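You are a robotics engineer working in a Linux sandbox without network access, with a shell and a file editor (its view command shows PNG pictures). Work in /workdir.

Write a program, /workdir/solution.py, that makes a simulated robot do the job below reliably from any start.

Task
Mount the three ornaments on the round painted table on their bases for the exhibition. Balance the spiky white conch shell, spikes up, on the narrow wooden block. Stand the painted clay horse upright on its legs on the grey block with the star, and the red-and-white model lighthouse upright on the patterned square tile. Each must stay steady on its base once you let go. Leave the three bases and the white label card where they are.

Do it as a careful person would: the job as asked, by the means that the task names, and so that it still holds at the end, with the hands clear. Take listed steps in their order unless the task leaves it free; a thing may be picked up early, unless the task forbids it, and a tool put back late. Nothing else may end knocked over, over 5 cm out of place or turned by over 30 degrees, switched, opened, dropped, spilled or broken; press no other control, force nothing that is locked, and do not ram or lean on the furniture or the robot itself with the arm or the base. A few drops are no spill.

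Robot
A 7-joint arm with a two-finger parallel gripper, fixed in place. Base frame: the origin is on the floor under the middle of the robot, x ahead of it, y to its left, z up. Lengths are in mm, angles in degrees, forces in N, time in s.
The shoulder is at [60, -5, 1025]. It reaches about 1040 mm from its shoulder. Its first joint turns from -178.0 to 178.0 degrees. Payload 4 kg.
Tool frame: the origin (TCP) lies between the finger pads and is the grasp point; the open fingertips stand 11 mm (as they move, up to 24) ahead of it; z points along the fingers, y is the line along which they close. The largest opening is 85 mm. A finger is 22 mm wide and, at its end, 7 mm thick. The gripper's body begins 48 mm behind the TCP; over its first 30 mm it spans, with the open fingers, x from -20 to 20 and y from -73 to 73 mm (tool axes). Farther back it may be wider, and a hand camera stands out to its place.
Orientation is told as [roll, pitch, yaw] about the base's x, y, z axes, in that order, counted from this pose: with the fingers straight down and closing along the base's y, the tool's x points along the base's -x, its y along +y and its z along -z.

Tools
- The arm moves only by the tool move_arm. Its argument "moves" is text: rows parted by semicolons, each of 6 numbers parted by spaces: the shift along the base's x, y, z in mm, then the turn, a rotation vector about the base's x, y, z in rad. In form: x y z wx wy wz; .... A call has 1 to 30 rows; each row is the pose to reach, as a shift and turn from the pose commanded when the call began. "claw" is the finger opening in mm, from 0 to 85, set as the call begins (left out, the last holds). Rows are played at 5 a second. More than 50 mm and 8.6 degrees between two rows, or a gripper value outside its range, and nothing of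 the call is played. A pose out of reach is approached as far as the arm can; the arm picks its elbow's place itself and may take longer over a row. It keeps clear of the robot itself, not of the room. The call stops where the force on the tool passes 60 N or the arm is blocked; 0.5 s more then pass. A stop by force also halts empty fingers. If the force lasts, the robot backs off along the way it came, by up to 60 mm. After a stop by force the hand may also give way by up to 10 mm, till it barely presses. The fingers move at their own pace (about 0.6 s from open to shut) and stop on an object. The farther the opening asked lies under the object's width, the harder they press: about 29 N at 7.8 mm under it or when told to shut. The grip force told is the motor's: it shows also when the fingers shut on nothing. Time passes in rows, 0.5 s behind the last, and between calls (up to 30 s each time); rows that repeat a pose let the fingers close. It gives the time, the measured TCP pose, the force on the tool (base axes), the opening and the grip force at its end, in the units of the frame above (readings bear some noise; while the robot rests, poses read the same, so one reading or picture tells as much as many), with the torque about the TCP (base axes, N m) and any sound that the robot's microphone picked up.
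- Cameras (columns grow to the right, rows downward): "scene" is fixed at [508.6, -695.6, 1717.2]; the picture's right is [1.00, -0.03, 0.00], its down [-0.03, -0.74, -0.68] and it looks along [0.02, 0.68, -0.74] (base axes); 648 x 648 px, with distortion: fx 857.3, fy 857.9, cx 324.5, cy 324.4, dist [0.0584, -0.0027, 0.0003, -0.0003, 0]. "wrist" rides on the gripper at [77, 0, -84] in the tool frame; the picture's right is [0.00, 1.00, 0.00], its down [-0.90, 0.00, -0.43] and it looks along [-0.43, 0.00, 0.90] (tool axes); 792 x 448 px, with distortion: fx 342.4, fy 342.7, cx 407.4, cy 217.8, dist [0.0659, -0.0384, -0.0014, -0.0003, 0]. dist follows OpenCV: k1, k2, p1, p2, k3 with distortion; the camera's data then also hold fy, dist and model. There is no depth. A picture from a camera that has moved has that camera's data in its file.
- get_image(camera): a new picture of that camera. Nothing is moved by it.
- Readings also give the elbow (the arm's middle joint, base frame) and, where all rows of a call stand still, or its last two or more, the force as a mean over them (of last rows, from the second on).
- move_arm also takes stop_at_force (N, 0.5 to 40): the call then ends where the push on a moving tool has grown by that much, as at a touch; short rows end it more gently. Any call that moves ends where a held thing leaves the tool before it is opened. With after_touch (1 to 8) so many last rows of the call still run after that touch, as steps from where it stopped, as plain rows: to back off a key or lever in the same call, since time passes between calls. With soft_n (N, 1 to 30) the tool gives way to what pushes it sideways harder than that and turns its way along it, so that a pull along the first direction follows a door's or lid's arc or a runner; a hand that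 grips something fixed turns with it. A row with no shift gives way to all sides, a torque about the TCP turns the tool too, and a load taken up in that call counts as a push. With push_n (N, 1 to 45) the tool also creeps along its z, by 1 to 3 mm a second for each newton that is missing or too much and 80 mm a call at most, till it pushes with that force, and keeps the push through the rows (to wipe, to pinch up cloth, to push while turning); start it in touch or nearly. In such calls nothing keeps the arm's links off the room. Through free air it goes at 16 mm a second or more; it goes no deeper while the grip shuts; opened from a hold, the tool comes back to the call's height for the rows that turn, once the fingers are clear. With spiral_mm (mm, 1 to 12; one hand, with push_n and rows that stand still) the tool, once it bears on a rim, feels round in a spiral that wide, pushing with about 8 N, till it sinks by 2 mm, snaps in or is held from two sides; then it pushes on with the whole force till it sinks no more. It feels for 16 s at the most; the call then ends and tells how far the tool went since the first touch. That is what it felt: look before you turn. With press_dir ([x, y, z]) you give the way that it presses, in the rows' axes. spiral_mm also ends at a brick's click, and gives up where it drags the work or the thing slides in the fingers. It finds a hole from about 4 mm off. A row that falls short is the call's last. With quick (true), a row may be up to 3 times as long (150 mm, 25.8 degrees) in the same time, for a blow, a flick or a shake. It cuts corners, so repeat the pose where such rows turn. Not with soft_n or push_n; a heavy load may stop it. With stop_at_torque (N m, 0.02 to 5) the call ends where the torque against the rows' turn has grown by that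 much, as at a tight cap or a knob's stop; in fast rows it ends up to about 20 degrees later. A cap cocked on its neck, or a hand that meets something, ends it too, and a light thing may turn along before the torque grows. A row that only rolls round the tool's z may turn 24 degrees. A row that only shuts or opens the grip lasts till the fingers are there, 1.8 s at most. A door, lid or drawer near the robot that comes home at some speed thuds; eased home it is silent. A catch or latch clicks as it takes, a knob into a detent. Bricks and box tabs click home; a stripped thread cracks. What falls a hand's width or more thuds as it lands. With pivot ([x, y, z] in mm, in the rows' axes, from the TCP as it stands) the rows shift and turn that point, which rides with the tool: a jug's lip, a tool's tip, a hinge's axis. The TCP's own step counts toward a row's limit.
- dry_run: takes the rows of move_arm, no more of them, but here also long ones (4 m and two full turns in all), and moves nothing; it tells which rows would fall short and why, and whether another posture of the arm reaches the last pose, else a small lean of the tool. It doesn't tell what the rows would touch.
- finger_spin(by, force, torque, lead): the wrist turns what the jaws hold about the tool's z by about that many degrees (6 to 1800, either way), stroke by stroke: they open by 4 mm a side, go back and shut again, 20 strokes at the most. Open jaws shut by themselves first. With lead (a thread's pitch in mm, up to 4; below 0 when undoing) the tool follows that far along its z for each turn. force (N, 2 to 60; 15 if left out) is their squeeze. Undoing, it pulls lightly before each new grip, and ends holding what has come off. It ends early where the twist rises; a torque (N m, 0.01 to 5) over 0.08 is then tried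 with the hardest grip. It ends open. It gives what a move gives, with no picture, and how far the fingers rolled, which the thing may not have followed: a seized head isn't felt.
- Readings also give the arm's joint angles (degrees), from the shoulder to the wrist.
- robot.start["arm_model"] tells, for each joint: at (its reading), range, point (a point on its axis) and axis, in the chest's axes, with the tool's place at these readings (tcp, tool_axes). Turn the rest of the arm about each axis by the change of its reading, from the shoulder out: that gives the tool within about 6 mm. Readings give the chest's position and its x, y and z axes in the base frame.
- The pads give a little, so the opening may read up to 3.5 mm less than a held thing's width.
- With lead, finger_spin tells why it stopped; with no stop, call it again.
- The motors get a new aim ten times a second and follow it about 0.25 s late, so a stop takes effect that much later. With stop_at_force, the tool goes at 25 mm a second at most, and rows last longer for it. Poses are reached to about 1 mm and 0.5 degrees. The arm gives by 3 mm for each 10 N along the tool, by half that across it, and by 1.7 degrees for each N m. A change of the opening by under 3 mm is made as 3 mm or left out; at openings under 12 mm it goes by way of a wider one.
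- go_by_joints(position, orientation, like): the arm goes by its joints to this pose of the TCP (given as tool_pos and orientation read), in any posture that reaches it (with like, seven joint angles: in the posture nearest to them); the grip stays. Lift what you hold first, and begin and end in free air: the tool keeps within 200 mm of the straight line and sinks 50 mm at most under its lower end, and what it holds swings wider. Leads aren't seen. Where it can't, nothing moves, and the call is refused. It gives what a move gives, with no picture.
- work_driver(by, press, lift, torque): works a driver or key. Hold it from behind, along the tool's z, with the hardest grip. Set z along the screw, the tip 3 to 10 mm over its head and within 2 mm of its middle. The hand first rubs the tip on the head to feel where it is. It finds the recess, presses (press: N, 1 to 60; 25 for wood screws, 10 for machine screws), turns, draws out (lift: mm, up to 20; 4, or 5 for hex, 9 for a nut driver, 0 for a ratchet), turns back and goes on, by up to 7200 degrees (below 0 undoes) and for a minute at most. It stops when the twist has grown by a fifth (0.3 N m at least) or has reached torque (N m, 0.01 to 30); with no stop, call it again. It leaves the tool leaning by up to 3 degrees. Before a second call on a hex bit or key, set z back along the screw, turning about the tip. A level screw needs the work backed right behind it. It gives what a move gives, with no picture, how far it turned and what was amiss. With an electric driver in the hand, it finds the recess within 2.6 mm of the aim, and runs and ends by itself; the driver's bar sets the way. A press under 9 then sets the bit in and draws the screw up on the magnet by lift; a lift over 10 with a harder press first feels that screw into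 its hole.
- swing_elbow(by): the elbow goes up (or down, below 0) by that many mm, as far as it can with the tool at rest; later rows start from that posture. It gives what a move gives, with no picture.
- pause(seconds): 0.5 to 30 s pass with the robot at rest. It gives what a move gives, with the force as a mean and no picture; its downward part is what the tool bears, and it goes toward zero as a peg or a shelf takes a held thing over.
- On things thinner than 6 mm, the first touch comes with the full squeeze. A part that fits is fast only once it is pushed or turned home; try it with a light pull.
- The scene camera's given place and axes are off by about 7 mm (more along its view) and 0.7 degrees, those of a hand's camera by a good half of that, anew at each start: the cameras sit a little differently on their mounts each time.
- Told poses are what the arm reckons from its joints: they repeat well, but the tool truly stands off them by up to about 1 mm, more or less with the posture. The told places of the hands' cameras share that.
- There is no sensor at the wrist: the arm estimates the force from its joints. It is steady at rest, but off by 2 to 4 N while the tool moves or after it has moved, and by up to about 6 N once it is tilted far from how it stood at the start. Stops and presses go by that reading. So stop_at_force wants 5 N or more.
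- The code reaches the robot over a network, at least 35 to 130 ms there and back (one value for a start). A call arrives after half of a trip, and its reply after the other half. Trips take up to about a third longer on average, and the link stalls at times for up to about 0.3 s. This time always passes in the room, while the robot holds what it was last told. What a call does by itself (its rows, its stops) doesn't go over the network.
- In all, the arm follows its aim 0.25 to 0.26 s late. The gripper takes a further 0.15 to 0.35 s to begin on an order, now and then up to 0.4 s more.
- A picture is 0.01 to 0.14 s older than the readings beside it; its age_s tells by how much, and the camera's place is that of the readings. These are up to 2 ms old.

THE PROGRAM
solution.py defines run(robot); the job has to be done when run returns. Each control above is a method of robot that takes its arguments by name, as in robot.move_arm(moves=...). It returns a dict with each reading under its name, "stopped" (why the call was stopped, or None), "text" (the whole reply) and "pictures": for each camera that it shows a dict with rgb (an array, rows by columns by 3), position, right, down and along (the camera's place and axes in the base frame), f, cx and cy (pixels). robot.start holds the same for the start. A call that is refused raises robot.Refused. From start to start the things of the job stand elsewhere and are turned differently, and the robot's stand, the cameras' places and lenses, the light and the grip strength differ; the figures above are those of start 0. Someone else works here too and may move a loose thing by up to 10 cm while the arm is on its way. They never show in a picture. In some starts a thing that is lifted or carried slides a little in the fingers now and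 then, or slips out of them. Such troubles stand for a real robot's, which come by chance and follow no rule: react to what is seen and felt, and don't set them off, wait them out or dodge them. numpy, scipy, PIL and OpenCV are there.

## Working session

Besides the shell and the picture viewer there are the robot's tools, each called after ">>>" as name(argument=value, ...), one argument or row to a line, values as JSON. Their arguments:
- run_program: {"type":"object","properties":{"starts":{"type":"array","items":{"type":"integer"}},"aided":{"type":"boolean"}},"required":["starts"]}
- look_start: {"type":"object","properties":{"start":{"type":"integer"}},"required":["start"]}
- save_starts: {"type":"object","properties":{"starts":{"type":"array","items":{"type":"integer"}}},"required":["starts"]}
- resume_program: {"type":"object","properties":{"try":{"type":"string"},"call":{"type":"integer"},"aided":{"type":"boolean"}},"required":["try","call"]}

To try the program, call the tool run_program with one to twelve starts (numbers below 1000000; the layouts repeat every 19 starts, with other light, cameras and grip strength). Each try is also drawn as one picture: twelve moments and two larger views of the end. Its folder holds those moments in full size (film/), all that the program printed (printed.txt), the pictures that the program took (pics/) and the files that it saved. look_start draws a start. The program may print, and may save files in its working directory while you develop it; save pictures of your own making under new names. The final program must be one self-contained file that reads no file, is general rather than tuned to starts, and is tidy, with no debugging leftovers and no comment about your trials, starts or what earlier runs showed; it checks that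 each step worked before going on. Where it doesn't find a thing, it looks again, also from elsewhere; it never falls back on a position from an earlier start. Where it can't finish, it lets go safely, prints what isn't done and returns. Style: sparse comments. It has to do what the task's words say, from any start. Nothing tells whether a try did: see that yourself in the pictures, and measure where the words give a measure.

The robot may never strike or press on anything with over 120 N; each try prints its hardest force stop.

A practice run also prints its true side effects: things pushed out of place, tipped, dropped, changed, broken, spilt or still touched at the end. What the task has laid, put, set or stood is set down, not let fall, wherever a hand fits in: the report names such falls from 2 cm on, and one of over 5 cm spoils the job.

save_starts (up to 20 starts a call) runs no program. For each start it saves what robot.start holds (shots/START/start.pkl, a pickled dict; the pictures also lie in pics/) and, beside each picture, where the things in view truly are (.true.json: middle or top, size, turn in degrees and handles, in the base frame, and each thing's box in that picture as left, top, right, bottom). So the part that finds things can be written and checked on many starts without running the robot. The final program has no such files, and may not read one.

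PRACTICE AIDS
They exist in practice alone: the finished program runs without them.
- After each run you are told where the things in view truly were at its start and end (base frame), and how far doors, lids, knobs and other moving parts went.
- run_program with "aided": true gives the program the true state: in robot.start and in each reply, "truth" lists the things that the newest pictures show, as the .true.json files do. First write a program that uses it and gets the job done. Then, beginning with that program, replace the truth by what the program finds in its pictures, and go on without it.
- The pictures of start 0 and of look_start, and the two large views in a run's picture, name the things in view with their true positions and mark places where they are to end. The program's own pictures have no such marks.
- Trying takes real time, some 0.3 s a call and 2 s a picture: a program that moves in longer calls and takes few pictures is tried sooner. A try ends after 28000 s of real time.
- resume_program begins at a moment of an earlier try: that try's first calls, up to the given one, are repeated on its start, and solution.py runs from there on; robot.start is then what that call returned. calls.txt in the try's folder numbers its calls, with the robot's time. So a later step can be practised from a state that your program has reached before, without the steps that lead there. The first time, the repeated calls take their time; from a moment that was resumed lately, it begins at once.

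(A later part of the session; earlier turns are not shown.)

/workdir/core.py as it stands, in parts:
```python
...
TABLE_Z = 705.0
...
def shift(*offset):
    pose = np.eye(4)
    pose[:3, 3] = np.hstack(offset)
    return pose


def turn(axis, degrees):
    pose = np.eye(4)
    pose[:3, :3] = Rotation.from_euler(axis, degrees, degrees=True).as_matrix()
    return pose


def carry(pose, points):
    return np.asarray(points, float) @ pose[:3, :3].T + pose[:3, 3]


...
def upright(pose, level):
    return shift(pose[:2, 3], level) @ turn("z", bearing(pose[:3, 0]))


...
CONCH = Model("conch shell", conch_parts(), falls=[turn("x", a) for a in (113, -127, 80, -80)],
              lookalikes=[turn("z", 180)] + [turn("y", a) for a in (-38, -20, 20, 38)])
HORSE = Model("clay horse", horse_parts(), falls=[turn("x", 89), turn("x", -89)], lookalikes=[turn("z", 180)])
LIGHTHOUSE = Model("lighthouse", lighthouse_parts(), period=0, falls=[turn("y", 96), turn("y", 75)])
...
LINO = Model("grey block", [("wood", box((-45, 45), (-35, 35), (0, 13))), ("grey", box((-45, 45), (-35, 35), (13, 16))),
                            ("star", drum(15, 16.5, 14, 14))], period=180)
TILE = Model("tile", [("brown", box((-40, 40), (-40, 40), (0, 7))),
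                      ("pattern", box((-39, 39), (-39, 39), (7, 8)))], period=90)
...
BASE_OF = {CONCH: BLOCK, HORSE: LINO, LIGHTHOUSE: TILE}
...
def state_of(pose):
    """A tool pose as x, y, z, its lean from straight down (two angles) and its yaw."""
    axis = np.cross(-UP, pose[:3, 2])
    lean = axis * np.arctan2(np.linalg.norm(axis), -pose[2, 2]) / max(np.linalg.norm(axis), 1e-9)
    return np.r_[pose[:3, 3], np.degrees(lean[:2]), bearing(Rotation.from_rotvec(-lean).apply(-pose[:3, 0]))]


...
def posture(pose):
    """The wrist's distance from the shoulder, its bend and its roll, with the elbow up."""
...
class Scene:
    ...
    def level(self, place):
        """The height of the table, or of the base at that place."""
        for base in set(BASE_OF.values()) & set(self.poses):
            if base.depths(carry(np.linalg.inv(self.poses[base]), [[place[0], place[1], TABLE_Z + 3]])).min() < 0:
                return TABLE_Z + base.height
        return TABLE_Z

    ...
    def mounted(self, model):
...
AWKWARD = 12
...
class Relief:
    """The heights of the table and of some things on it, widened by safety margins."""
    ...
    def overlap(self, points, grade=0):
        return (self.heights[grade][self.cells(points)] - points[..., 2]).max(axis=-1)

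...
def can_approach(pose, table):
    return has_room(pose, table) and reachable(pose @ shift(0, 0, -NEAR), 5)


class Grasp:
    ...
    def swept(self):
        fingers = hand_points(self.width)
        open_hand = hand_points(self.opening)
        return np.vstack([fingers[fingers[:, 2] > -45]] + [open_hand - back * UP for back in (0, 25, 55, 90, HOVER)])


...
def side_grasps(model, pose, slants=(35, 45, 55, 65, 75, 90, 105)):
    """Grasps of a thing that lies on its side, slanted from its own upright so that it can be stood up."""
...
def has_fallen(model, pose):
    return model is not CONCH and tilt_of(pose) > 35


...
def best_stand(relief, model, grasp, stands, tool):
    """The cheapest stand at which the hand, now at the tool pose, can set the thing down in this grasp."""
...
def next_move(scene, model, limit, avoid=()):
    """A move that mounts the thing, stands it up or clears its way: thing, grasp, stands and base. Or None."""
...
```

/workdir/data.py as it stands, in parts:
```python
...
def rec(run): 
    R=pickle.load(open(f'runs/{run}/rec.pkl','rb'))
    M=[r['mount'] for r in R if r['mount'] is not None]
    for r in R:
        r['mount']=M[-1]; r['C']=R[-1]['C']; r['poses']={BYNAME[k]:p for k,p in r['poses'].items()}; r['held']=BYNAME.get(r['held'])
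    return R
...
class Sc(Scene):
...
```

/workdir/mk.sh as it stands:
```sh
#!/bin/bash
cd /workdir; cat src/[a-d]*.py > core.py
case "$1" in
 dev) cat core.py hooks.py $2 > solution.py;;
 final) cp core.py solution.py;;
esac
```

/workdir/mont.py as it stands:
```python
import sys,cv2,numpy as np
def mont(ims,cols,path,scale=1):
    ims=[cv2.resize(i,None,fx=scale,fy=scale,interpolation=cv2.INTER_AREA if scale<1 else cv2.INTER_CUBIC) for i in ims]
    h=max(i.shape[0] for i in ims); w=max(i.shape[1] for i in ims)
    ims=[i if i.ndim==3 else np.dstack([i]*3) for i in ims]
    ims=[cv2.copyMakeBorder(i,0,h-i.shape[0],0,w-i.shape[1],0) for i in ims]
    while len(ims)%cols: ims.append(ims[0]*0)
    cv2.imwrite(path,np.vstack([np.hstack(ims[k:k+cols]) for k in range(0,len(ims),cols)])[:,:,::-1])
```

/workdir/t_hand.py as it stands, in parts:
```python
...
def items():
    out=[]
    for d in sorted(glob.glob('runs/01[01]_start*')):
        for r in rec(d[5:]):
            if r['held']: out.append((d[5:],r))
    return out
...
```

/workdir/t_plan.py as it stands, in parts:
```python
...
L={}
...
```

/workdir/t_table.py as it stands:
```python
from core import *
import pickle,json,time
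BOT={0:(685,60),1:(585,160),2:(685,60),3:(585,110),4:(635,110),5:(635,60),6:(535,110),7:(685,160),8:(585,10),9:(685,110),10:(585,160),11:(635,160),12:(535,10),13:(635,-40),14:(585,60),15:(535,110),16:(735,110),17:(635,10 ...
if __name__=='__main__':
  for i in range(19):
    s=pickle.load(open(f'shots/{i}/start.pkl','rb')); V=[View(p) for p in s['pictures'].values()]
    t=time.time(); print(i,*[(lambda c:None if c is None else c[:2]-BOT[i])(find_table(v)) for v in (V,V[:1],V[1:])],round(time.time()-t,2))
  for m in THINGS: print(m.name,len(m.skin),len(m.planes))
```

```bash
cd /workdir && ls runs/035_start404/film && python3 - <<'E'
import cv2,numpy as np,glob
f=sorted(glob.glob('runs/035_start404/film/*.png'))
im=[cv2.resize(cv2.imread(f[i])[140:380,220:480],None,fx=2,fy=2,interpolation=cv2.INTER_CUBIC) for i in (3,4,5)]
cv2.imwrite('v_a.png',np.hstack(im))
E
for r in 410 400 401 403 407; do echo == $r; grep -n -A14 "H lighthouse" runs/035_start$r/log.txt | head -24 | cut -c1-150 | grep -v " C "; done
```

```text
00_0s.png
01_10s.png
02_47s.png
03_59s.png
04_71s.png
05_83s.png
06_89s.png
07_118s.png
08_138s.png
09_164s.png
10_174s.png
11_185s.png
== 410
32:56 H lighthouse d [ 0.  -0.4  1.1] [-0.1  0.2 -0.4] [0.92, 0.71] [523.9 313.   15.  -39.9   0.2] true [523.0, 312.0] 16.0 12.0 0
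34-58  .20 {} [536.2, 317.2, 821.1] [0.1, 0.0, -145.3] F [0.5, 0.4, 0.3] w 39.3 40.3 J [ 26  49 -14  76  12  57  -8] 
35-60  .21 {} [561.2, 326.4, 838.4] [0.0, 0.0, -145.3] F [1.2, 0.3, -1.2] w 39.3 40.7 J [ 26  51 -14  68  12  62  -6] 
36-61  .22 {} [585.2, 336.4, 837.8] [0.1, 0.0, -145.3] F [1.4, -0.4, -0.5] w 39.3 40.1 J [ 27  54 -13  61  12  66  -5] 
37-62  .23 {'claw': 46} [585.2, 336.3, 837.9] [0.1, 0.0, -145.3] F [1.5, -0.3, 0.1] w 45.9 0.0 J [ 27  54 -14  61  12  66  -5] 
38-64  .24 {'claw': 0} [585.2, 336.2, 838.0] [0.0, 0.0, -145.3] F [1.6, -0.5, 0.3] w 32.7 40.9 J [ 27  54 -14  61  12  66  -5] 
39-65  .25 {} [610.3, 346.2, 839.0] [0.0, -0.1, -145.3] F [0.1, -0.7, 2.9] w 32.7 41.1 J [ 27  58 -13  52  12  72  -3] 
40-67  .26 {'stop_at_force': 5.5} [610.7, 346.4, 839.2] [0.0, -0.1, -145.3] F [1.1, 0.1, 1.1] w 32.7 40.6 J [ 27  58 -13  52  12  71  -3] stopped in r
41-68  .27 {'stop_at_force': 5.5} [611.0, 346.3, 839.0] [0.0, 0.0, -145.3] F [0.9, 0.0, 1.1] w 32.7 40.3 J [ 27  58 -13  52  12  71  -3] stopped in ro
42-68 short 34.9
43-70  .28 {'claw': 66} [609.9, 346.0, 839.1] [0.0, 0.0, -145.3] F [1.0, 0.1, 1.1] w 66.3 0.1 J [ 27  58 -13  52  12  71  -3] 
44-71  .29 {} [610.4, 346.3, 869.2] [0.0, 0.0, -145.3] F [0.8, -0.3, 0.0] w 66.3 0.1 J [ 27  56 -13  50  11  75  -3] 
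45-73  .30 {} [610.3, 345.5, 964.1] [0.0, 0.2, -145.3] F [1.0, 0.9, -0.7] w 66.3 0.1 J [ 28  53 -13  38  10  89  -2] 
46-73 TROUBLE the lighthouse slid down in the fingers
--
71:110 H lighthouse d [-0.6 -0.3  0.3] [-0.4 -0.3  0.7] [0.92, 0.66] [595.5 336.4  16.8  13.9   0.5] true [595.0, 336.0] 17.0 -4.0 0
73-112  .51 {} [607.6, 338.0, 836.3] [0.0, 0.0, -135.4] F [0.3, 0.6, -1.1] w 39.9 41.0 J [28 57 -9 54  8 69  9] 
74-113  .52 {} [631.2, 339.3, 836.9] [0.0, 0.0, -134.9] F [0.1, 0.6, 1.0] w 39.9 40.0 J [28 60 -9 47  8 74 11] 
75-114  .53 {} [653.9, 341.3, 836.8] [0.0, 0.0, -134.9] F [0.3, 0.5, -0.1] w 39.9 41.1 J [27 64 -8 38  8 78 12] 
76-115  .54 {} [665.2, 341.7, 836.5] [0.0, 0.0, -134.4] F [0.1, -0.2, 0.0] w 39.9 40.6 J [27 66 -8 32  8 81 14] 
77:115 H lighthouse d [-0.1 -0.6  0.6] [-0.3 -0.4  0.5] [0.92, 0.66] [664.6 341.3  33.1  15.1   0.5] true [665.0, 341.0] 33.0 -3.0 0
== 400
32:59 H lighthouse d [ 0.2 -0.4 -0.7] [-0.   0.1 -0.1] [0.97, 0.66] [ 454.9  132.1   17.4 -167.5    0. ] true [454.0, 132.0] 18.0 -150.0 0
34-61  .20 {} [467.5, 132.5, 820.3] [0.0, -0.1, -167.1] F [-0.7, 0.4, 0.2] w 40.0 21.5 J [  9  34 -12 107  11  39 -15] 
35-62  .21 {} [494.5, 137.3, 846.2] [0.1, 0.3, -165.3] F [-1.5, 0.0, -2.5] w 40.0 21.3 J [  8  34 -13 101  11  46 -12] 
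36-64  .22 {} [521.1, 139.7, 845.7] [0.0, -0.4, -164.0] F [-0.5, -0.1, -0.3] w 40.0 22.3 J [  8  37 -14  95  11  49 -10] 
37-65  .23 {} [547.3, 143.7, 845.6] [-0.2, 0.0, -162.6] F [-1.6, 1.0, -0.9] w 40.0 21.8 J [  8  40 -14  90  11  52  -8] 
38-66  .24 {} [574.0, 146.3, 846.1] [-0.2, 0.0, -161.2] F [-0.6, -0.1, -0.6] w 40.0 22.2 J [  8  43 -14  84  11  55  -6] 
39-67  .25 {} [600.8, 150.3, 846.4] [0.1, 0.0, -159.9] F [-1.9, 0.0, 0.3] w 40.0 22.0 J [  8  46 -14  77  12  58  -4] 
40-68  .26 {} [626.9, 153.2, 846.2] [0.1, 0.0, -158.2] F [-1.6, -0.2, -0.6] w 40.0 21.5 J [  8  49 -14  71  12  62  -1] 
41-70  .27 {} [653.3, 156.6, 845.9] [0.0, 0.0, -156.9] F [-1.0, -0.2, -0.4] w 40.0 21.6 J [  8  52 -14  63  12  66   1] 
42-71  .28 {} [680.1, 160.3, 820.1] [0.0, -0.1, -155.5] F [0.8, -0.8, -0.7] w 40.0 22.0 J [  9  58 -14  56  13  67   3] 
43-72  .29 {} [669.0, 184.0, 821.0] [0.0, 0.0, -155.5] F [0.5, 0.6, -1.7] w 40.0 21.8 J [ 11  57 -14  58  12  66   1] 
44-74  .30 {} [656.8, 208.0, 820.5] [0.0, 0.0, -155.5] F [1.3, -0.9, -0.6] w 40.0 21.9 J [ 14  57 -13  59  12  66  -2] 
45-75  .31 {} [646.5, 232.3, 838.0] [-0.1, 0.0, -155.1] F [0.8, -0.3, -1.9] w 40.0 21.9 J [ 15  55 -15  58  13  68  -4] 
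46-77  .32 {'claw': 46} [646.6, 232.1, 837.8] [0.0, 0.0, -155.1] F [0.9, -0.4, -1.1] w 46.0 0.0 J [ 15  55 -15  58  13  68  -4] 
--
80:125 H lighthouse d [ 0.5 -0.5 -0.2] [ 0.3  0.1 -0.1] [0.95, 0.69] [635.9 257.2  16.3 167.8   0.4] true [635.0, 256.0] 16.0 -145.0 0
82-127  .60 {} [634.4, 267.9, 838.0] [-0.1, 0.0, -161.8] F [-0.6, 0.3, -0.4] w 39.6 21.4 J [ 20  56 -12  57  11  68 -13] 
83-128  .61 {} [633.2, 292.5, 838.2] [-0.1, -0.1, -159.6] F [-0.2, -1.7, -0.7] w 39.6 21.9 J [ 22  57 -12  54  11  70 -12] 
84-129  .62 {} [623.9, 311.1, 838.5] [-0.1, 0.3, -158.3] F [1.1, 0.4, -0.7] w 39.6 21.6 J [ 24  57 -12  55  11  69 -13] 
85-131  .63 {} [608.1, 325.8, 837.7] [0.3, -0.1, -157.0] F [2.6, -0.8, -1.4] w 39.6 22.1 J [ 26  56 -13  56  11  69 -14] 
86-132  .64 {} [600.2, 332.8, 838.0] [-0.2, 0.0, -155.7] F [1.8, -0.3, -1.4] w 39.6 21.5 J [ 26  56 -13  57  11  68 -14] 
87:132 H lighthouse d [ 0.8 -0.5 -0.2] [ 0.2 -0.1 -0.6] [0.95, 0.64] [600.2 334.   34.  174.9   0.4] true [600.0, 333.0] 34.0 -138.0 0
== 401
32:56 H lighthouse d [ 0.4  0.8 -1. ] [ 0.3 -0.4  0. ] [0.95, 0.67] [546.4  62.9  18.1  75.3   0.4] true [547.0, 63.0] 17.0 -24.0 0
34-57  .20 {} [558.9, 66.8, 819.8] [0.0, 0.1, -179.7] F [-2.7, -0.2, 0.3] w 40.4 35.8 J [  5  41  -3  93   3  47 -10] 
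35-59  .21 {} [584.1, 74.9, 820.1] [0.0, 0.1, -179.7] F [-2.5, 1.0, -0.6] w 40.4 36.4 J [  6  43  -3  87   3  50 -10] 
36-60  .22 {} [608.1, 82.9, 819.2] [0.0, 0.1, -179.7] F [-1.4, 0.3, 0.1] w 40.4 35.7 J [  7  46  -3  81   3  53 -10] 
37-61  .23 {} [633.5, 90.4, 820.8] [0.0, 0.1, -179.7] F [-1.9, -0.7, -0.9] w 40.4 36.0 J [  7  49  -3  74   3  57 -10] 
38-62  .24 {} [658.5, 98.5, 819.3] [0.0, 0.1, -179.7] F [-1.2, -0.1, 0.3] w 40.4 35.4 J [  8  52  -3  67   2  61 -10] 
39-64  .25 {} [682.9, 105.8, 845.8] [0.0, 0.1, -179.7] F [-2.4, 0.3, -0.7] w 40.4 35.1 J [  8  54  -3  58   2  68 -10] 
40-65  .26 {} [693.3, 128.6, 844.6] [-0.1, 0.1, -176.5] F [-1.3, -0.8, -0.1] w 40.4 36.0 J [10 56 -3 53  3 70 -9] 
41-66  .27 {'claw': 46} [693.2, 128.6, 844.6] [-0.1, 0.1, -176.6] F [-1.6, -1.0, 0.4] w 46.4 0.3 J [10 56 -3 53  3 70 -9] 
42-68  .28 {'claw': 0} [693.2, 128.4, 844.8] [-0.2, 0.1, -176.6] F [-1.6, -0.5, 0.4] w 32.4 35.7 J [10 56 -3 53  3 70 -9] 
43-69  .29 {} [703.7, 152.2, 845.6] [0.2, -0.3, -173.2] F [-1.3, -2.6, 2.7] w 32.4 35.6 J [12 59 -3 47  3 74 -8] 
44-71  .30 {'stop_at_force': 5.5} [703.4, 152.5, 845.3] [0.2, -0.2, -173.2] F [-0.9, -0.5, 1.3] w 32.4 36.1 J [12 59 -3 47  3 74 -8] stopped in row 4:
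45-72  .31 {'stop_at_force': 5.5} [703.8, 152.1, 845.1] [0.2, -0.2, -173.2] F [-1.6, -0.3, 0.8] w 32.4 35.5 J [12 59 -3 47  3 74 -8] stopped in row 4:
46-72 short 41.9
--
74:116 H lighthouse d [ 1.   0.8 -1.3] [-0.1  0.1  0.1] [0.95, 0.71] [698.7 136.1  17.2 -83.2  15.2] true [701.0, 129.0] 15.0 -7.0 15
76-118  .54 {} [707.9, 129.2, 837.0] [-12.9, -3.2, 174.7] F [-0.5, -1.0, -0.3] w 40.8 36.2 J [  5  60  -1  49 -13  73  -7] 
77-119  .55 {} [723.4, 146.2, 838.9] [-9.6, -1.1, 179.7] F [-0.9, 0.2, -0.2] w 40.8 35.5 J [  8  62   0  43 -10  75  -6] 
78-121  .56 {} [730.0, 164.5, 839.4] [-5.8, -0.7, -174.8] F [-1.6, 0.2, -0.2] w 40.8 35.8 J [12 65  2 36 -7 80 -4] 
79-122  .57 {} [726.4, 186.2, 838.4] [-1.7, 0.3, -169.9] F [-1.1, -0.5, -0.9] w 40.8 35.6 J [16 64  3 36 -4 79 -3] 
80-123  .58 {} [723.8, 197.6, 837.9] [0.1, 0.2, -167.3] F [-1.3, 0.1, -0.6] w 40.8 35.6 J [17 65  3 35 -3 80 -3] 
81:123 H lighthouse d [ 0.4  0.5 -0.4] [-0.3  0.5  0. ] [0.95, 0.67] [725.5 196.9  35.  -62.3   0.8] true [725.0, 198.0] 35.0 13.0 1
== 403
31:56 H lighthouse d [-0.9  0.4 -0.2] [-0.1  0.7  0.1] [0.91, 0.64] [ 484.7  136.2   16.6 -109.4    0.9] true [484.0, 137.0] 17.0 -162.0 0
33-58  .19 {} [497.6, 138.7, 820.0] [-0.1, 0.1, -154.3] F [-1.2, -0.1, -1.8] w 40.3 42.5 J [ 28  37  17 102 -15  43  22] 
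34-59  .20 {} [523.5, 144.3, 820.5] [-0.1, 0.1, -154.3] F [-2.6, 0.6, 0.1] w 36.7 41.4 J [ 28  39  16  97 -15  46  21] 
35-60  .21 {} [549.7, 148.9, 820.4] [-0.1, 0.1, -154.3] F [-1.9, -0.2, -0.6] w 36.4 41.8 J [ 27  42  16  91 -15  49  21] 
36-62  .22 {} [577.2, 154.5, 842.4] [-0.1, 0.6, -154.3] F [-1.1, -0.7, -2.1] w 36.4 41.9 J [ 26  43  17  84 -14  55  20] 
37-63  .23 {} [598.7, 167.0, 843.4] [0.0, -0.1, -153.2] F [-1.6, -1.7, 0.4] w 36.4 41.9 J [ 26  46  16  78 -14  59  20] 
38-65  .24 {'claw': 46} [598.7, 166.9, 843.4] [0.0, -0.1, -152.7] F [-1.5, -0.1, 0.6] w 46.4 0.0 J [ 26  46  16  78 -14  59  20] 
39-67  .25 {'claw': 0} [598.7, 167.0, 843.4] [0.0, -0.1, -152.7] F [-1.3, -0.3, 0.7] w 31.3 42.3 J [ 26  46  16  78 -14  59  20] 
40-68  .26 {} [615.2, 187.0, 836.9] [-0.2, 0.0, -151.1] F [0.9, 0.6, 1.7] w 0.0 34.2 J [ 26  49  16  72 -14  61  20] stopped in row 3: the held thing 
41-68 TROUBLE the ornament slipped out of the fingers
42-70  .27 {'claw': 66} [615.3, 187.0, 837.1] [-0.2, 0.1, -151.1] F [1.4, 0.8, 1.3] w 66.2 0.0 J [ 26  49  16  72 -14  61  20] 
43-70 TROUBLE the lighthouse slipped out of the fingers
44-71  .28 {} [615.3, 187.2, 895.3] [-0.2, 0.1, -151.1] F [-0.4, -0.8, -4.0] w 66.2 0.0 J [ 26  45  16  68 -12  68  19] 
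45-75  .29 {} [540.2, 193.4, 994.8] [-0.2, -0.2, -29.3] F [-0.8, -0.8, -1.2] w 66.2 0.1 J [ 14  32 -14  74   8  75 123] 
--
68:109 H lighthouse d [-0.1  0.7 -1.9] [ 0.1 -0.   0.5] [0.89, 0.73] [ 586.3  159.4   19.3 -110.8    0.2] true [585.0, 160.0] 17.0 -170.0 0
70-111  .48 {} [596.3, 168.9, 837.5] [0.1, 0.0, -153.2] F [-2.6, -1.8, -3.7] w 39.2 42.4 J [21 45  7 78 -6 57 14] 
71-112  .49 {} [617.5, 187.8, 837.3] [0.0, -0.1, -148.1] F [-0.5, -0.8, -1.5] w 39.2 43.3 J [22 49  6 71 -5 60 17] 
72-113  .50 {} [638.3, 203.7, 837.7] [-0.4, 0.1, -143.7] F [-1.1, -0.9, -1.6] w 39.2 43.3 J [21 52  5 64 -5 64 20] 
73-115  .51 {} [651.5, 225.8, 837.3] [0.1, 0.0, -143.7] F [-0.6, -0.3, -0.8] w 39.2 42.4 J [23 55  5 58 -4 67 18] 
74-116  .52 {} [665.7, 246.6, 837.3] [0.1, 0.0, -143.2] F [-0.6, -1.8, 1.5] w 39.2 42.7 J [24 58  5 51 -4 71 17] 
75:116 H lighthouse d [-0.2  0.6 -1.6] [0.3 0.1 0. ] [0.89, 0.69] [665.9 246.3  35.3 -98.2   0.2] true [665.0, 247.0] 33.0 -158.0 0
== 407
31:55 H lighthouse d [-0.8 -0.8  2.1] [-0.4  0.1  0.5] [0.95, 0.65] [ 410.9  -11.2   15.4 -151.6    0.1] true [410.0, -12.0] 17.0 -92.0 0
33-57  .19 {} [424.7, -7.3, 845.3] [-0.3, 0.0, 178.9] F [-0.4, -0.5, -4.6] w 40.5 25.4 J [ 21  26  30 119 -21  39  22] 
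34-58  .20 {} [449.0, 3.6, 844.8] [-0.4, 0.0, 178.9] F [-1.0, -1.7, -3.9] w 40.5 24.9 J [ 22  29  30 115 -22  42  20] 
35-59  .21 {} [474.0, 13.1, 845.2] [-0.3, 0.0, 178.9] F [-0.8, -1.9, -2.4] w 40.5 24.7 J [ 22  31  29 110 -22  44  18] 
36-60  .22 {} [499.3, 22.9, 845.3] [-0.3, 0.0, 178.9] F [-0.2, -2.1, -0.4] w 40.5 24.5 J [ 22  34  29 105 -22  47  17] 
37-62  .23 {} [524.2, 32.6, 846.0] [-0.4, 0.0, 178.9] F [-1.2, -0.5, -1.9] w 40.5 24.9 J [ 22  36  28 100 -22  49  15] 
38-63  .24 {} [549.8, 43.7, 845.3] [0.1, 0.2, 178.9] F [-0.5, -1.0, -2.3] w 40.5 24.3 J [ 23  39  28  95 -22  52  13] 
39-64  .25 {} [574.2, 52.9, 844.6] [-0.4, 0.1, 178.9] F [-0.7, -1.1, -1.2] w 40.5 24.8 J [ 22  42  28  89 -23  55  12] 
40-65  .26 {} [591.8, 70.5, 845.4] [-0.4, -0.2, -178.9] F [0.8, -1.6, -0.9] w 40.5 24.9 J [ 23  44  28  84 -23  58  12] 
41-66  .27 {} [600.7, 95.4, 836.0] [0.1, 0.1, -173.4] F [-0.5, -1.4, -2.3] w 40.5 24.5 J [ 25  46  27  82 -22  57  14] 
42-68  .28 {'claw': 46} [600.6, 95.1, 836.8] [0.1, 0.1, -173.4] F [0.5, -1.3, -2.0] w 46.4 0.0 J [ 25  46  27  82 -22  57  14] 
43-70  .29 {'claw': 0} [600.7, 95.0, 836.9] [0.0, 0.1, -173.4] F [0.7, -1.0, -1.9] w 33.6 24.8 J [ 25  46  27  82 -22  57  14] 
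44-71  .30 {} [609.8, 120.5, 836.7] [-0.4, -0.1, -168.5] F [0.7, -2.6, -1.3] w 33.2 24.8 J [ 26  47  25  78 -22  59  15] 
45-72  .31 {'stop_at_force': 5.5} [609.6, 120.6, 836.9] [-0.4, 0.0, -168.4] F [-0.1, -3.0, -2.1] w 33.2 25.0 J [ 26  47  25  78 -22  59  15] stopped i
--
75:114 H lighthouse d [-0.9 -0.8  2.6] [-0.3  0.4  0.5] [0.94, 0.7] [607.8 118.5  14.8  82.1   0.5] true [607.0, 118.0] 17.0 -80.0 0
77-116  .55 {} [614.1, 127.3, 839.6] [-0.1, 0.0, -172.4] F [-1.9, -0.8, -0.6] w 40.5 24.5 J [ 26  47  25  77 -21  60  10] 
78-118  .56 {} [628.6, 145.7, 839.6] [-0.2, 0.1, -172.9] F [1.5, -1.4, -1.0] w 40.5 24.6 J [ 27  50  25  72 -21  62   7] 
79-119  .57 {} [636.0, 164.2, 839.7] [-0.2, -0.4, -172.4] F [-0.6, -1.4, -2.5] w 40.5 24.8 J [ 28  51  25  68 -21  65   6] 
80-120  .58 {} [637.5, 185.9, 840.1] [-0.2, -0.4, -172.9] F [0.1, -1.4, -3.1] w 40.5 25.3 J [ 29  52  25  66 -21  66   3] 
81-121  .59 {} [638.7, 197.3, 840.2] [-0.2, -0.4, -172.9] F [-0.3, -2.2, -0.9] w 40.5 24.7 J [ 30  53  24  65 -21  67   2] 
82:121 H lighthouse d [ 1.3 -0.5 -1.2] [-0.1 -0.5  0.6] [0.94, 0.7] [638.2 198.2  35.4  81.    0.6] true [638.0, 197.0] 36.0 -81.0 1
```

View /workdir/v_a.png

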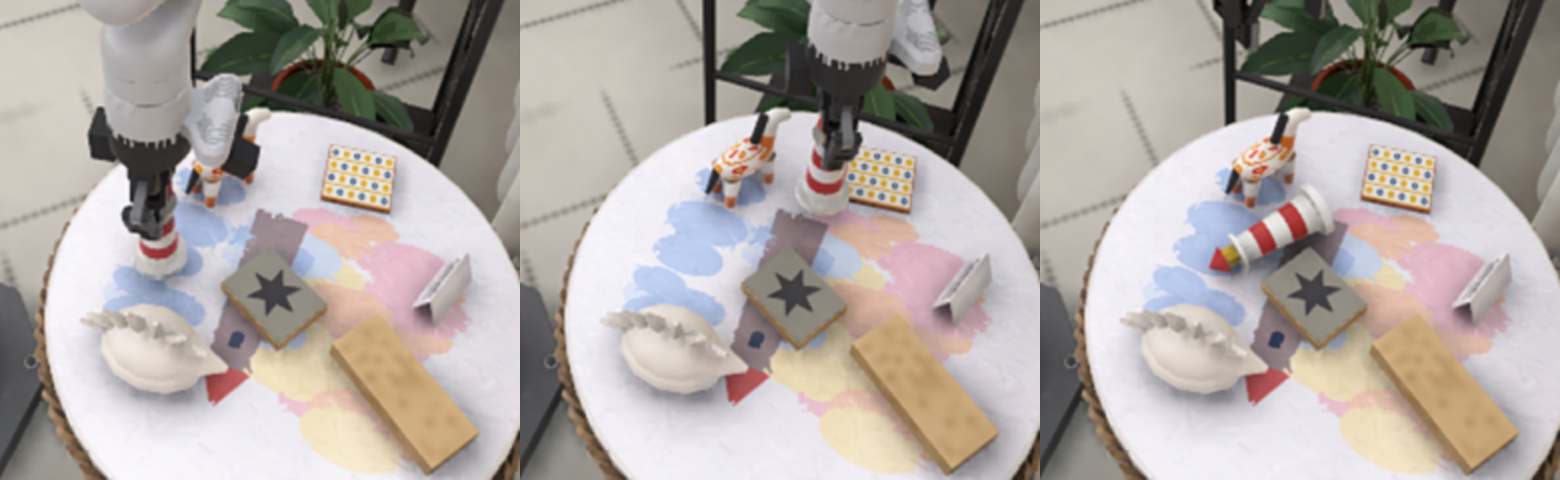

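```bash
cd /workdir && export OMP_NUM_THREADS=1 OPENBLAS_NUM_THREADS=1 && ./mk.sh && cat t_plan.py | head -60; cat t_rand.py; cat > t_404.py <<'E'
from data import *
R=rec('035_start404'); sc=Sc(R[-1]); sc.misses=[]
m=LIGHTHOUSE; pose=sc.poses[m]; print(pose, sc.table)
for ign in ((),(HORSE,),(HORSE,CONCH),(HORSE,CONCH,LINO)):
    relief=Relief(sc,(m,*ign)); print([x.name for x in ign])
    for g in side_grasps(m,pose):
        tool=pose@g.pose
        sw=carry(tool,g.swept())
        if can_approach(tool,sc.table): print('  ',round(g.cost,1),state_of(tool).round(),np.round(posture(tool)),[round(float(relief.overlap(sw,k)),1) for k in range(3)])
E
python3 t_404.py
```

```text
from data import *
from t_table import BOT
import sys
class FakeArm: pass
class Sc(Scene):
    def __init__(s,poses,table): s.poses=dict(poses); s.table=table; s.arm=FakeArm(); s.misses=[]
L={}
for f in FILES:
    S=pickle.load(open(f,'rb')); P={}
    for x in S[::-1]: P.update(true_poses(x['truth']))
    L[int(f.split('start')[1].split('/')[0])%19]=P
def do(sc,m,grasp,stands):
    tool=sc.poses[m]@grasp.pose; c,st=best_stand(Relief(sc,(m,)),m,grasp,stands,tool); goal=st@grasp.pose
    sc.arm.pose=shift(0,0,GAP)@tool; sc.arm.joints=[0]*6+[posture(tool)[2]]; sc.arm.width=grasp.width
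    path=carry_path(sc,m,np.linalg.inv(grasp.pose),goal); sc.poses[m]=shift(st[:2,3],sc.level(st[:3,3]))@turn('z',bearing(st[:3,0]))
    return f'{m.name[:5]} g{grasp.cost:.1f} t{Relief(sc,(m,)).tightness(carry(tool,grasp.swept()))} s{c:.1f} r{posture(goal)[0]:.0f}/{max(posture(pose_of(p))[0] for p in path):.0f} n{len(path)} h{path[:,2].max()-tool[2,3]:.0f}'
if __name__=='__main__':
  for k in sorted(L):
    sc=Sc(L[k],np.r_[BOT[k],TABLE_Z]); out=[]; t=time.time()
    for m in BASE_OF:
      for _ in range(3):
        st=stands_on(sc,m); g=plan_move(sc,m,st)
        if g: out.append(do(sc,m,g,st)); break
        loose=[o for o in BASE_OF if o is not m and not sc.mounted(o)]
        for o in sorted(loose,key=lambda o:plan_move(sc,m,st,(o,)) is None):
            a=stands_aside(sc,o,(m,BASE_OF[m])); g=plan_move(sc,o,a)
            if g: out.append('PARK '+do(sc,o,g,a)); break
        else: out.append('FAIL '+m.name); break
    print(k,' | '.join(out),all(map(sc.mounted,BASE_OF)),round(time.time()-t))
from t_plan import *
from scipy.spatial import cKDTree
import multiprocessing as mp
def gap(a,p,b,q):
    A=carry(p,a.skin[::2]); B=carry(q,b.skin[::2]); return cKDTree(A[:,:2]).query(B[:,:2])[0].min()
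def layout(seed):
    rng=np.random.default_rng(seed); k=rng.integers(19); C=np.r_[BOT[k],TABLE_Z]
    while True:
        P={}
        for m in THINGS[::-1]:
            for _ in range(60):
                j=rng.integers(19); p=L[j][m].copy(); p[:2,3]+=C[:2]-BOT[j]
                if m is not LABEL:
                    p=shift(*rng.normal(size=2)*15,0)@p@turn('z',rng.uniform(0,360) if m not in (CONCH,BLOCK) else rng.normal()*20)
                if m is CONCH and rng.random()<.3: p=shift(rng.uniform(40,100)*heading(rng.uniform(0,360)))@p
                if np.linalg.norm(carry(p,m.corners)[:,:2]-C[:2],axis=1).max()<250 and all(gap(m,p,o,q)>12 for o,q in P.items()): P[m]=p; break
            else: break
        else: return Sc(P,C)
def one(seed):
    cv2.setNumThreads(0); sc=layout(seed); out=[]; effort=dict.fromkeys(BASE_OF,0)
    for _ in range(14):
        left=[m for m in BASE_OF if not sc.mounted(m) and effort[m]<4]
        if not left: break
        m=left[0]; mv=next_move(sc,m,AWKWARD) or next_move(sc,m,np.inf); effort[m]+=1 if mv else 4
        if mv is None: out.append(f'FAIL {m.name} r{np.hypot(*(sc.poses[m][:2,3]-SHOULDER[:2])):.0f} base r{np.hypot(*(sc.poses[BASE_OF[m]][:2,3]-SHOULDER[:2])):.0f}'); continue
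        s=do(sc,*mv[:3])
        if not mv[3]: out.append('park '+s[:5])
        elif mv[1].cost>12 or int(s.split('h')[-1])>52: out.append('AWK '+s)
    return seed,out,all(map(sc.mounted,BASE_OF))
if __name__=='__main__':
    print('min gaps',sorted(round(min(gap(a,P[a],b,P[b]) for a,b in itertools.combinations(THINGS,2))) for P in L.values()))
    with mp.Pool(2) as p: R=p.map(one,range(int(sys.argv[1])),1)
    for s,o,ok in R:
        if not ok or any('AWK' in x for x in o): print(s,o,ok)
    print(sum(r[2] for r in R),len(R),'parks',sum(any('park' in x for x in r[1]) for r in R))
[[  0.07   0.77  -0.63 599.54]
 [  0.09  -0.64  -0.77 141.37]
 [ -0.99   0.    -0.11 734.12]
 [  0.     0.     0.     1.  ]] [632.  58. 705.]
[]
   0.5 [560.  94. 732.  47. -39.  50.] [375.  65.   8.] [73.1, 69.4, 68.2]
   4.0 [556.  89. 735.  47. -39.  50.] [371.  64.   8.] [72.2, 72.2, 68.2]
   4.5 [548.  79. 729.  47. -39.  50.] [369.  65.  10.] [81.4, 81.4, 81.4]
   8.0 [544.  74. 733.  47. -39.  50.] [366.  65.  10.] [78.0, 78.0, 75.6]
   0.0 [561.  94. 733.  40. -33.  50.] [371.  52.   1.] [44.0, 38.0, 38.0]
   3.5 [557.  90. 737.  40. -33.  50.] [367.  52.   1.] [43.9, 39.6, 33.6]
   4.0 [548.  79. 731.  40. -33.  50.] [363.  53.   3.] [54.2, 54.2, 54.2]
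   7.5 [545.  75. 735.  40. -33.  50.] [360.  53.   3.] [49.8, 49.8, 49.4]
   0.5 [561.  95. 734.  32. -26.  50.] [380.  38. -10.] [43.3, 21.1, 10.8]
   4.0 [558.  92. 739.  32. -26.  50.] [376.  38. -10.] [40.0, 9.3, 5.6]
   4.5 [549.  80. 732.  32. -26.  50.] [370.  39.  -7.] [27.5, 27.5, 23.8]
   8.0 [546.  76. 737.  32. -26.  50.] [367.  39.  -7.] [22.3, 22.3, 22.3]
   1.0 [ 562.   96.  735.   24.  -20. -130.] [400.  25. 150.] [41.8, 22.8, 18.9]
   4.5 [ 560.   93.  741.   24.  -20. -130.] [398.  25. 149.] [30.4, 13.6, 6.5]
   5.0 [ 549.   81.  732.   24.  -20. -130.] [389.  26. 155.] [17.2, 10.3, 10.3]
   8.5 [ 547.   78.  738.   24.  -20. -130.] [387.  26. 154.] [29.7, 4.3, 4.3]
   1.0 [562.  96. 735.  24. -20.  50.] [400.  25. -30.] [42.6, 21.2, 18.9]
   4.5 [560.  93. 741.  24. -20.  50.] [398.  25. -31.] [28.2, 13.8, 4.4]
   5.0 [549.  81. 732.  24. -20.  50.] [389.  26. -25.] [34.6, 10.3, 10.3]
   8.5 [547.  78. 738.  24. -20.  50.] [387.  26. -26.] [29.7, 4.3, 4.3]
   2.2 [ 564.   99.  736.    5.   -4. -130.] [488.  29.  49.] [39.7, 23.8, 16.6]
   5.8 [ 564.   98.  743.    5.   -4. -130.] [488.  30.  49.] [32.1, 17.0, 10.1]
   6.2 [ 551.   83.  734.    5.   -4. -130.] [473.  27.  52.] [27.5, 17.3, 17.3]
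   9.8 [ 551.   83.  740.    5.   -4. -130.] [473.  28.  51.] [34.7, 10.4, 10.4]
   2.2 [564.  99. 736.   5.  -4.  50.] [ 488.   29. -131.] [39.5, 24.5, 18.3]
   5.8 [564.  98. 743.   5.  -4.  50.] [ 488.   30. -131.] [27.2, 16.4, 10.8]
   6.2 [551.  83. 734.   5.  -4.  50.] [ 473.   27. -128.] [38.3, 17.3, 17.3]
   9.8 [551.  83. 740.   5.  -4.  50.] [ 473.   28. -129.] [34.7, 10.4, 10.4]
   3.0 [ 565.  100.  736.   -7.    5. -130.] [553.  50.  31.] [40.8, 27.2, 22.0]
   6.5 [ 566.  101.  743.   -7.    5. -130.] [554.  51.  31.] [32.4, 19.5, 15.0]
   7.0 [ 553.   85.  733.   -7.    5. -130.] [537.  47.  32.] [34.0, 30.1, 21.3]
   10.5 [ 553.   86.  740.   -7.    5. -130.] [538.  48.  32.] [27.1, 16.1, 14.4]
   3.0 [565. 100. 736.  -7.   5.  50.] [ 553.   50. -149.] [38.9, 26.8, 20.0]
   6.5 [566. 101. 743.  -7.   5.  50.] [ 554.   51. -149.] [26.8, 19.9, 13.1]
   7.0 [553.  85. 733.  -7.   5.  50.] [ 537.   47. -148.] [34.0, 25.4, 21.3]
   10.5 [553.  86. 740.  -7.   5.  50.] [ 538.   48. -148.] [29.6, 18.8, 14.4]
['clay horse']
   0.5 [560.  94. 732.  47. -39.  50.] [375.  65.   8.] [73.1, 69.4, 68.2]
   4.0 [556.  89. 735.  47. -39.  50.] [371.  64.   8.] [72.2, 72.2, 68.2]
   4.5 [548.  79. 729.  47. -39.  50.] [369.  65.  10.] [81.4, 81.4, 81.4]
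   8.0 [544.  74. 733.  47. -39.  50.] [366.  65.  10.] [78.0, 78.0, 75.6]
   0.0 [561.  94. 733.  40. -33.  50.] [371.  52.   1.] [44.0, 38.0, 38.0]
   3.5 [557.  90. 737.  40. -33.  50.] [367.  52.   1.] [43.9, 39.6, 33.6]
   4.0 [548.  79. 731.  40. -33.  50.] [363.  53.   3.] [54.2, 54.2, 54.2]
   7.5 [545.  75. 735.  40. -33.  50.] [360.  53.   3.] [49.8, 49.8, 49.4]
   0.5 [561.  95. 734.  32. -26.  50.] [380.  38. -10.] [11.4, 11.1, 8.5]
   4.0 [558.  92. 739.  32. -26.  50.] [376.  38. -10.] [10.7, 5.8, 3.2]
   4.5 [549.  80. 732.  32. -26.  50.] [370.  39.  -7.] [27.5, 27.5, 23.8]
   8.0 [546.  76. 737.  32. -26.  50.] [367.  39.  -7.] [22.3, 22.3, 22.3]
   1.0 [ 562.   96.  735.   24.  -20. -130.] [400.  25. 150.] [11.4, 11.0, 9.9]
   4.5 [ 560.   93.  741.   24.  -20. -130.] [398.  25. 149.] [5.4, 5.0, 2.1]
   5.0 [ 549.   81.  732.   24.  -20. -130.] [389.  26. 155.] [13.7, 10.3, 10.3]
   8.5 [ 547.   78.  738.   24.  -20. -130.] [387.  26. 154.] [7.7, 4.3, 4.3]
   1.0 [562.  96. 735.  24. -20.  50.] [400.  25. -30.] [11.4, 11.0, 9.9]
   4.5 [560.  93. 741.  24. -20.  50.] [398.  25. -31.] [5.4, 5.0, 2.1]
   5.0 [549.  81. 732.  24. -20.  50.] [389.  26. -25.] [13.7, 10.3, 10.3]
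   8.5 [547.  78. 738.  24. -20.  50.] [387.  26. -26.] [7.7, 4.3, 4.3]
   2.2 [ 564.   99.  736.    5.   -4. -130.] [488.  29.  49.] [9.0, 8.5, 6.0]
   5.8 [ 564.   98.  743.    5.   -4. -130.] [488.  30.  49.] [2.0, 1.6, -0.1]
   6.2 [ 551.   83.  734.    5.   -4. -130.] [473.  27.  52.] [11.2, 9.1, 7.3]
   9.8 [ 551.   83.  740.    5.   -4. -130.] [473.  28.  51.] [4.3, 1.4, 0.4]
   2.2 [564.  99. 736.   5.  -4.  50.] [ 488.   29. -131.] [9.0, 8.5, 6.0]
   5.8 [564.  98. 743.   5.  -4.  50.] [ 488.   30. -131.] [2.0, 1.6, -1.0]
   6.2 [551.  83. 734.   5.  -4.  50.] [ 473.   27. -128.] [11.2, 8.3, 7.3]
   9.8 [551.  83. 740.   5.  -4.  50.] [ 473.   28. -129.] [4.3, 1.8, 0.4]
   3.0 [ 565.  100.  736.   -7.    5. -130.] [553.  50.  31.] [9.3, 9.3, 8.9]
   6.5 [ 566.  101.  743.   -7.    5. -130.] [554.  51.  31.] [2.3, 2.3, 2.0]
   7.0 [ 553.   85.  733.   -7.    5. -130.] [537.  47.  32.] [11.5, 11.2, 7.6]
   10.5 [ 553.   86.  740.   -7.    5. -130.] [538.  48.  32.] [4.6, 4.2, 0.7]
   3.0 [565. 100. 736.  -7.   5.  50.] [ 553.   50. -149.] [9.3, 9.3, 8.9]
   6.5 [566. 101. 743.  -7.   5.  50.] [ 554.   51. -149.] [2.3, 2.3, 2.0]
   7.0 [553.  85. 733.  -7.   5.  50.] [ 537.   47. -148.] [11.5, 11.2, 7.6]
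   10.5 [553.  86. 740.  -7.   5.  50.] [ 538.   48. -148.] [4.6, 4.2, 0.7]
['clay horse', 'conch shell']
   0.5 [560.  94. 732.  47. -39.  50.] [375.  65.   8.] [25.5, 25.5, 25.5]
   4.0 [556.  89. 735.  47. -39.  50.] [371.  64.   8.] [22.2, 22.2, 22.2]
   4.5 [548.  79. 729.  47. -39.  50.] [369.  65.  10.] [27.8, 27.8, 27.8]
   8.0 [544.  74. 733.  47. -39.  50.] [366.  65.  10.] [24.5, 24.5, 24.5]
   0.0 [561.  94. 733.  40. -33.  50.] [371.  52.   1.] [10.9, 10.9, 10.5]
   3.5 [557.  90. 737.  40. -33.  50.] [367.  52.   1.] [6.5, 5.0, 4.1]
   4.0 [548.  79. 731.  40. -33.  50.] [363.  53.   3.] [13.2, 10.7, 10.7]
   7.5 [545.  75. 735.  40. -33.  50.] [360.  53.   3.] [8.8, 6.3, 6.3]
   0.5 [561.  95. 734.  32. -26.  50.] [380.  38. -10.] [11.4, 11.1, 8.5]
   4.0 [558.  92. 739.  32. -26.  50.] [376.  38. -10.] [6.2, 5.8, 3.2]
   4.5 [549.  80. 732.  32. -26.  50.] [370.  39.  -7.] [13.7, 10.7, 10.7]
   8.0 [546.  76. 737.  32. -26.  50.] [367.  39.  -7.] [8.5, 5.5, 5.5]
   1.0 [ 562.   96.  735.   24.  -20. -130.] [400.  25. 150.] [11.4, 11.0, 9.9]
   4.5 [ 560.   93.  741.   24.  -20. -130.] [398.  25. 149.] [5.4, 5.0, 2.1]
   5.0 [ 549.   81.  732.   24.  -20. -130.] [389.  26. 155.] [13.7, 10.3, 10.3]
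   8.5 [ 547.   78.  738.   24.  -20. -130.] [387.  26. 154.] [7.7, 4.3, 4.3]
   1.0 [562.  96. 735.  24. -20.  50.] [400.  25. -30.] [11.4, 11.0, 9.9]
   4.5 [560.  93. 741.  24. -20.  50.] [398.  25. -31.] [5.4, 5.0, 2.1]
   5.0 [549.  81. 732.  24. -20.  50.] [389.  26. -25.] [13.7, 10.3, 10.3]
   8.5 [547.  78. 738.  24. -20.  50.] [387.  26. -26.] [7.7, 4.3, 4.3]
   2.2 [ 564.   99.  736.    5.   -4. -130.] [488.  29.  49.] [9.0, 8.5, 6.0]
   5.8 [ 564.   98.  743.    5.   -4. -130.] [488.  30.  49.] [2.0, 1.6, -0.1]
   6.2 [ 551.   83.  734.    5.   -4. -130.] [473.  27.  52.] [11.2, 9.1, 7.3]
   9.8 [ 551.   83.  740.    5.   -4. -130.] [473.  28.  51.] [4.3, 1.4, 0.4]
   2.2 [564.  99. 736.   5.  -4.  50.] [ 488.   29. -131.] [9.0, 8.5, 6.0]
   5.8 [564.  98. 743.   5.  -4.  50.] [ 488.   30. -131.] [2.0, 1.6, -1.0]
   6.2 [551.  83. 734.   5.  -4.  50.] [ 473.   27. -128.] [11.2, 8.3, 7.3]
   9.8 [551.  83. 740.   5.  -4.  50.] [ 473.   28. -129.] [4.3, 1.8, 0.4]
   3.0 [ 565.  100.  736.   -7.    5. -130.] [553.  50.  31.] [9.3, 9.3, 8.9]
   6.5 [ 566.  101.  743.   -7.    5. -130.] [554.  51.  31.] [2.3, 2.3, 2.0]
   7.0 [ 553.   85.  733.   -7.    5. -130.] [537.  47.  32.] [11.5, 11.2, 7.6]
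   10.5 [ 553.   86.  740.   -7.    5. -130.] [538.  48.  32.] [4.6, 4.2, 0.7]
   3.0 [565. 100. 736.  -7.   5.  50.] [ 553.   50. -149.] [9.3, 9.3, 8.9]
   6.5 [566. 101. 743.  -7.   5.  50.] [ 554.   51. -149.] [2.3, 2.3, 2.0]
   7.0 [553.  85. 733.  -7.   5.  50.] [ 537.   47. -148.] [11.5, 11.2, 7.6]
   10.5 [553.  86. 740.  -7.   5.  50.] [ 538.   48. -148.] [4.6, 4.2, 0.7]
['clay horse', 'conch shell', 'grey block']
   0.5 [560.  94. 732.  47. -39.  50.] [375.  65.   8.] [25.5, 25.5, 25.5]
   4.0 [556.  89. 735.  47. -39.  50.] [371.  64.   8.] [22.2, 22.2, 22.2]
   4.5 [548.  79. 729.  47. -39.  50.] [369.  65.  10.] [27.8, 27.8, 27.8]
   8.0 [544.  74. 733.  47. -39.  50.] [366.  65.  10.] [24.5, 24.5, 24.5]
   0.0 [561.  94. 733.  40. -33.  50.] [371.  52.   1.] [3.9, 3.9, 3.9]
   3.5 [557.  90. 737.  40. -33.  50.] [367.  52.   1.] [-0.5, -0.5, -0.5]
   4.0 [548.  79. 731.  40. -33.  50.] [363.  53.   3.] [6.1, 6.1, 6.1]
   7.5 [545.  75. 735.  40. -33.  50.] [360.  53.   3.] [1.8, 1.8, 1.8]
   0.5 [561.  95. 734.  32. -26.  50.] [380.  38. -10.] [-4.6, -4.6, -4.6]
   4.0 [558.  92. 739.  32. -26.  50.] [376.  38. -10.] [-9.8, -9.8, -9.8]
   4.5 [549.  80. 732.  32. -26.  50.] [370.  39.  -7.] [-2.3, -2.3, -2.3]
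   8.0 [546.  76. 737.  32. -26.  50.] [367.  39.  -7.] [-7.6, -7.6, -7.6]
   1.0 [ 562.   96.  735.   24.  -20. -130.] [400.  25. 150.] [-4.6, -4.6, -4.6]
   4.5 [ 560.   93.  741.   24.  -20. -130.] [398.  25. 149.] [-10.6, -10.6, -10.6]
   5.0 [ 549.   81.  732.   24.  -20. -130.] [389.  26. 155.] [-2.3, -2.3, -2.3]
   8.5 [ 547.   78.  738.   24.  -20. -130.] [387.  26. 154.] [-8.3, -8.3, -8.3]
   1.0 [562.  96. 735.  24. -20.  50.] [400.  25. -30.] [-4.6, -4.6, -4.6]
   4.5 [560.  93. 741.  24. -20.  50.] [398.  25. -31.] [-10.6, -10.6, -10.6]
   5.0 [549.  81. 732.  24. -20.  50.] [389.  26. -25.] [-2.3, -2.3, -2.3]
   8.5 [547.  78. 738.  24. -20.  50.] [387.  26. -26.] [-8.3, -8.3, -8.3]
   2.2 [ 564.   99.  736.    5.   -4. -130.] [488.  29.  49.] [-7.0, -7.0, -7.0]
   5.8 [ 564.   98.  743.    5.   -4. -130.] [488.  30.  49.] [-14.0, -14.0, -14.0]
   6.2 [ 551.   83.  734.    5.   -4. -130.] [473.  27.  52.] [-4.8, -4.8, -4.8]
   9.8 [ 551.   83.  740.    5.   -4. -130.] [473.  28.  51.] [-11.7, -11.7, -11.7]
   2.2 [564.  99. 736.   5.  -4.  50.] [ 488.   29. -131.] [-7.0, -7.0, -7.0]
   5.8 [564.  98. 743.   5.  -4.  50.] [ 488.   30. -131.] [-14.0, -14.0, -14.0]
   6.2 [551.  83. 734.   5.  -4.  50.] [ 473.   27. -128.] [-4.8, -4.8, -4.8]
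   9.8 [551.  83. 740.   5.  -4.  50.] [ 473.   28. -129.] [-11.7, -11.7, -11.7]
   3.0 [ 565.  100.  736.   -7.    5. -130.] [553.  50.  31.] [-6.7, -6.7, -6.7]
   6.5 [ 566.  101.  743.   -7.    5. -130.] [554.  51.  31.] [-13.7, -13.7, -13.7]
   7.0 [ 553.   85.  733.   -7.    5. -130.] [537.  47.  32.] [-4.5, -4.5, -4.5]
   10.5 [ 553.   86.  740.   -7.    5. -130.] [538.  48.  32.] [-11.4, -11.4, -11.4]
   3.0 [565. 100. 736.  -7.   5.  50.] [ 553.   50. -149.] [-6.7, -6.7, -6.7]
   6.5 [566. 101. 743.  -7.   5.  50.] [ 554.   51. -149.] [-13.7, -13.7, -13.7]
   7.0 [553.  85. 733.  -7.   5.  50.] [ 537.   47. -148.] [-4.5, -4.5, -4.5]
   10.5 [553.  86. 740.  -7.   5.  50.] [ 538.   48. -148.] [-11.4, -11.4, -11.4]
```

```bash
cd /workdir && export OMP_NUM_THREADS=1 OPENBLAS_NUM_THREADS=1 && cat > t_fall.py <<'E'
from t_plan import *
from scipy.spatial import cKDTree
import multiprocessing as mp
def gap(a,p,b,q):
    A=carry(p,a.skin[::2]); B=carry(q,b.skin[::2]); return cKDTree(A[:,:2]).query(B[:,:2])[0].min()
def layout(seed):
    rng=np.random.default_rng(seed)
    while True:
        k=rng.integers(19); C=np.r_[BOT[k],TABLE_Z]; P=dict(L[k])
        for m in (CONCH,HORSE): P[m]=shift(0,0,BASE_OF[m].height)@P[BASE_OF[m]]@turn('z',180*rng.integers(2))
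        f=rng.uniform(0,1); spot=P[LIGHTHOUSE][:3,3]*(1-f)+P[TILE][:3,3]*f+np.r_[rng.normal(size=2)*15,0]
        a=rng.uniform(0,360); p=shift(spot[:2],TABLE_Z)@turn('z',a)@shift(95,0,0)@LIGHTHOUSE.falls[0]
        if np.linalg.norm(carry(p,LIGHTHOUSE.corners)[:,:2]-C[:2],axis=1).max()<262 and all(gap(LIGHTHOUSE,p,o,q)>2 for o,q in P.items() if o is not LIGHTHOUSE):
            P[LIGHTHOUSE]=p; return Sc(P,C)
def one(seed):
    cv2.setNumThreads(0); sc=layout(seed); out=[]; effort=dict.fromkeys(BASE_OF,0); t=time.time()
    for _ in range(12):
        left=[m for m in BASE_OF if not sc.mounted(m) and effort[m]<6]
        if not left: break
        m=left[0]
        while effort[m]<6:
            mv=next_move(sc,m,AWKWARD) or next_move(sc,m,np.inf); effort[m]+=1 if mv else 6
            if mv is None: out.append(f'FAIL {m.name}'); break
            n,g,stands,_=mv; tool=sc.poses[n]@g.pose; c,st=best_stand(Relief(sc,(n,)),n,g,stands,tool)
            sc.poses[n]=st if has_fallen(n,st) else upright(st,sc.level(st[:3,3]))
            out.append(f'{n.name[:5]}{"L" if has_fallen(n,st) else ""} {g.cost:.0f}')
            if n is m and not has_fallen(m,sc.poses[m]): break
    return seed,out,all(map(sc.mounted,BASE_OF)),round(time.time()-t)
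if __name__=='__main__':
    with mp.Pool(2) as p: R=p.map(one,range(int(sys.argv[1])),1)
    for r in R:
        if not r[2]: print(r)
    print(sum(r[2] for r in R),len(R),'moves',np.mean([len(r[1]) for r in R]),'max t',max(r[3] for r in R))
E
./mk.sh; time python3 t_fall.py 80
```

```text
(73, ['FAIL lighthouse'], False, 2)
79 80 moves 2.375 max t 4
real	1m12.782s
user	2m22.138s
sys	0m0.137s
```

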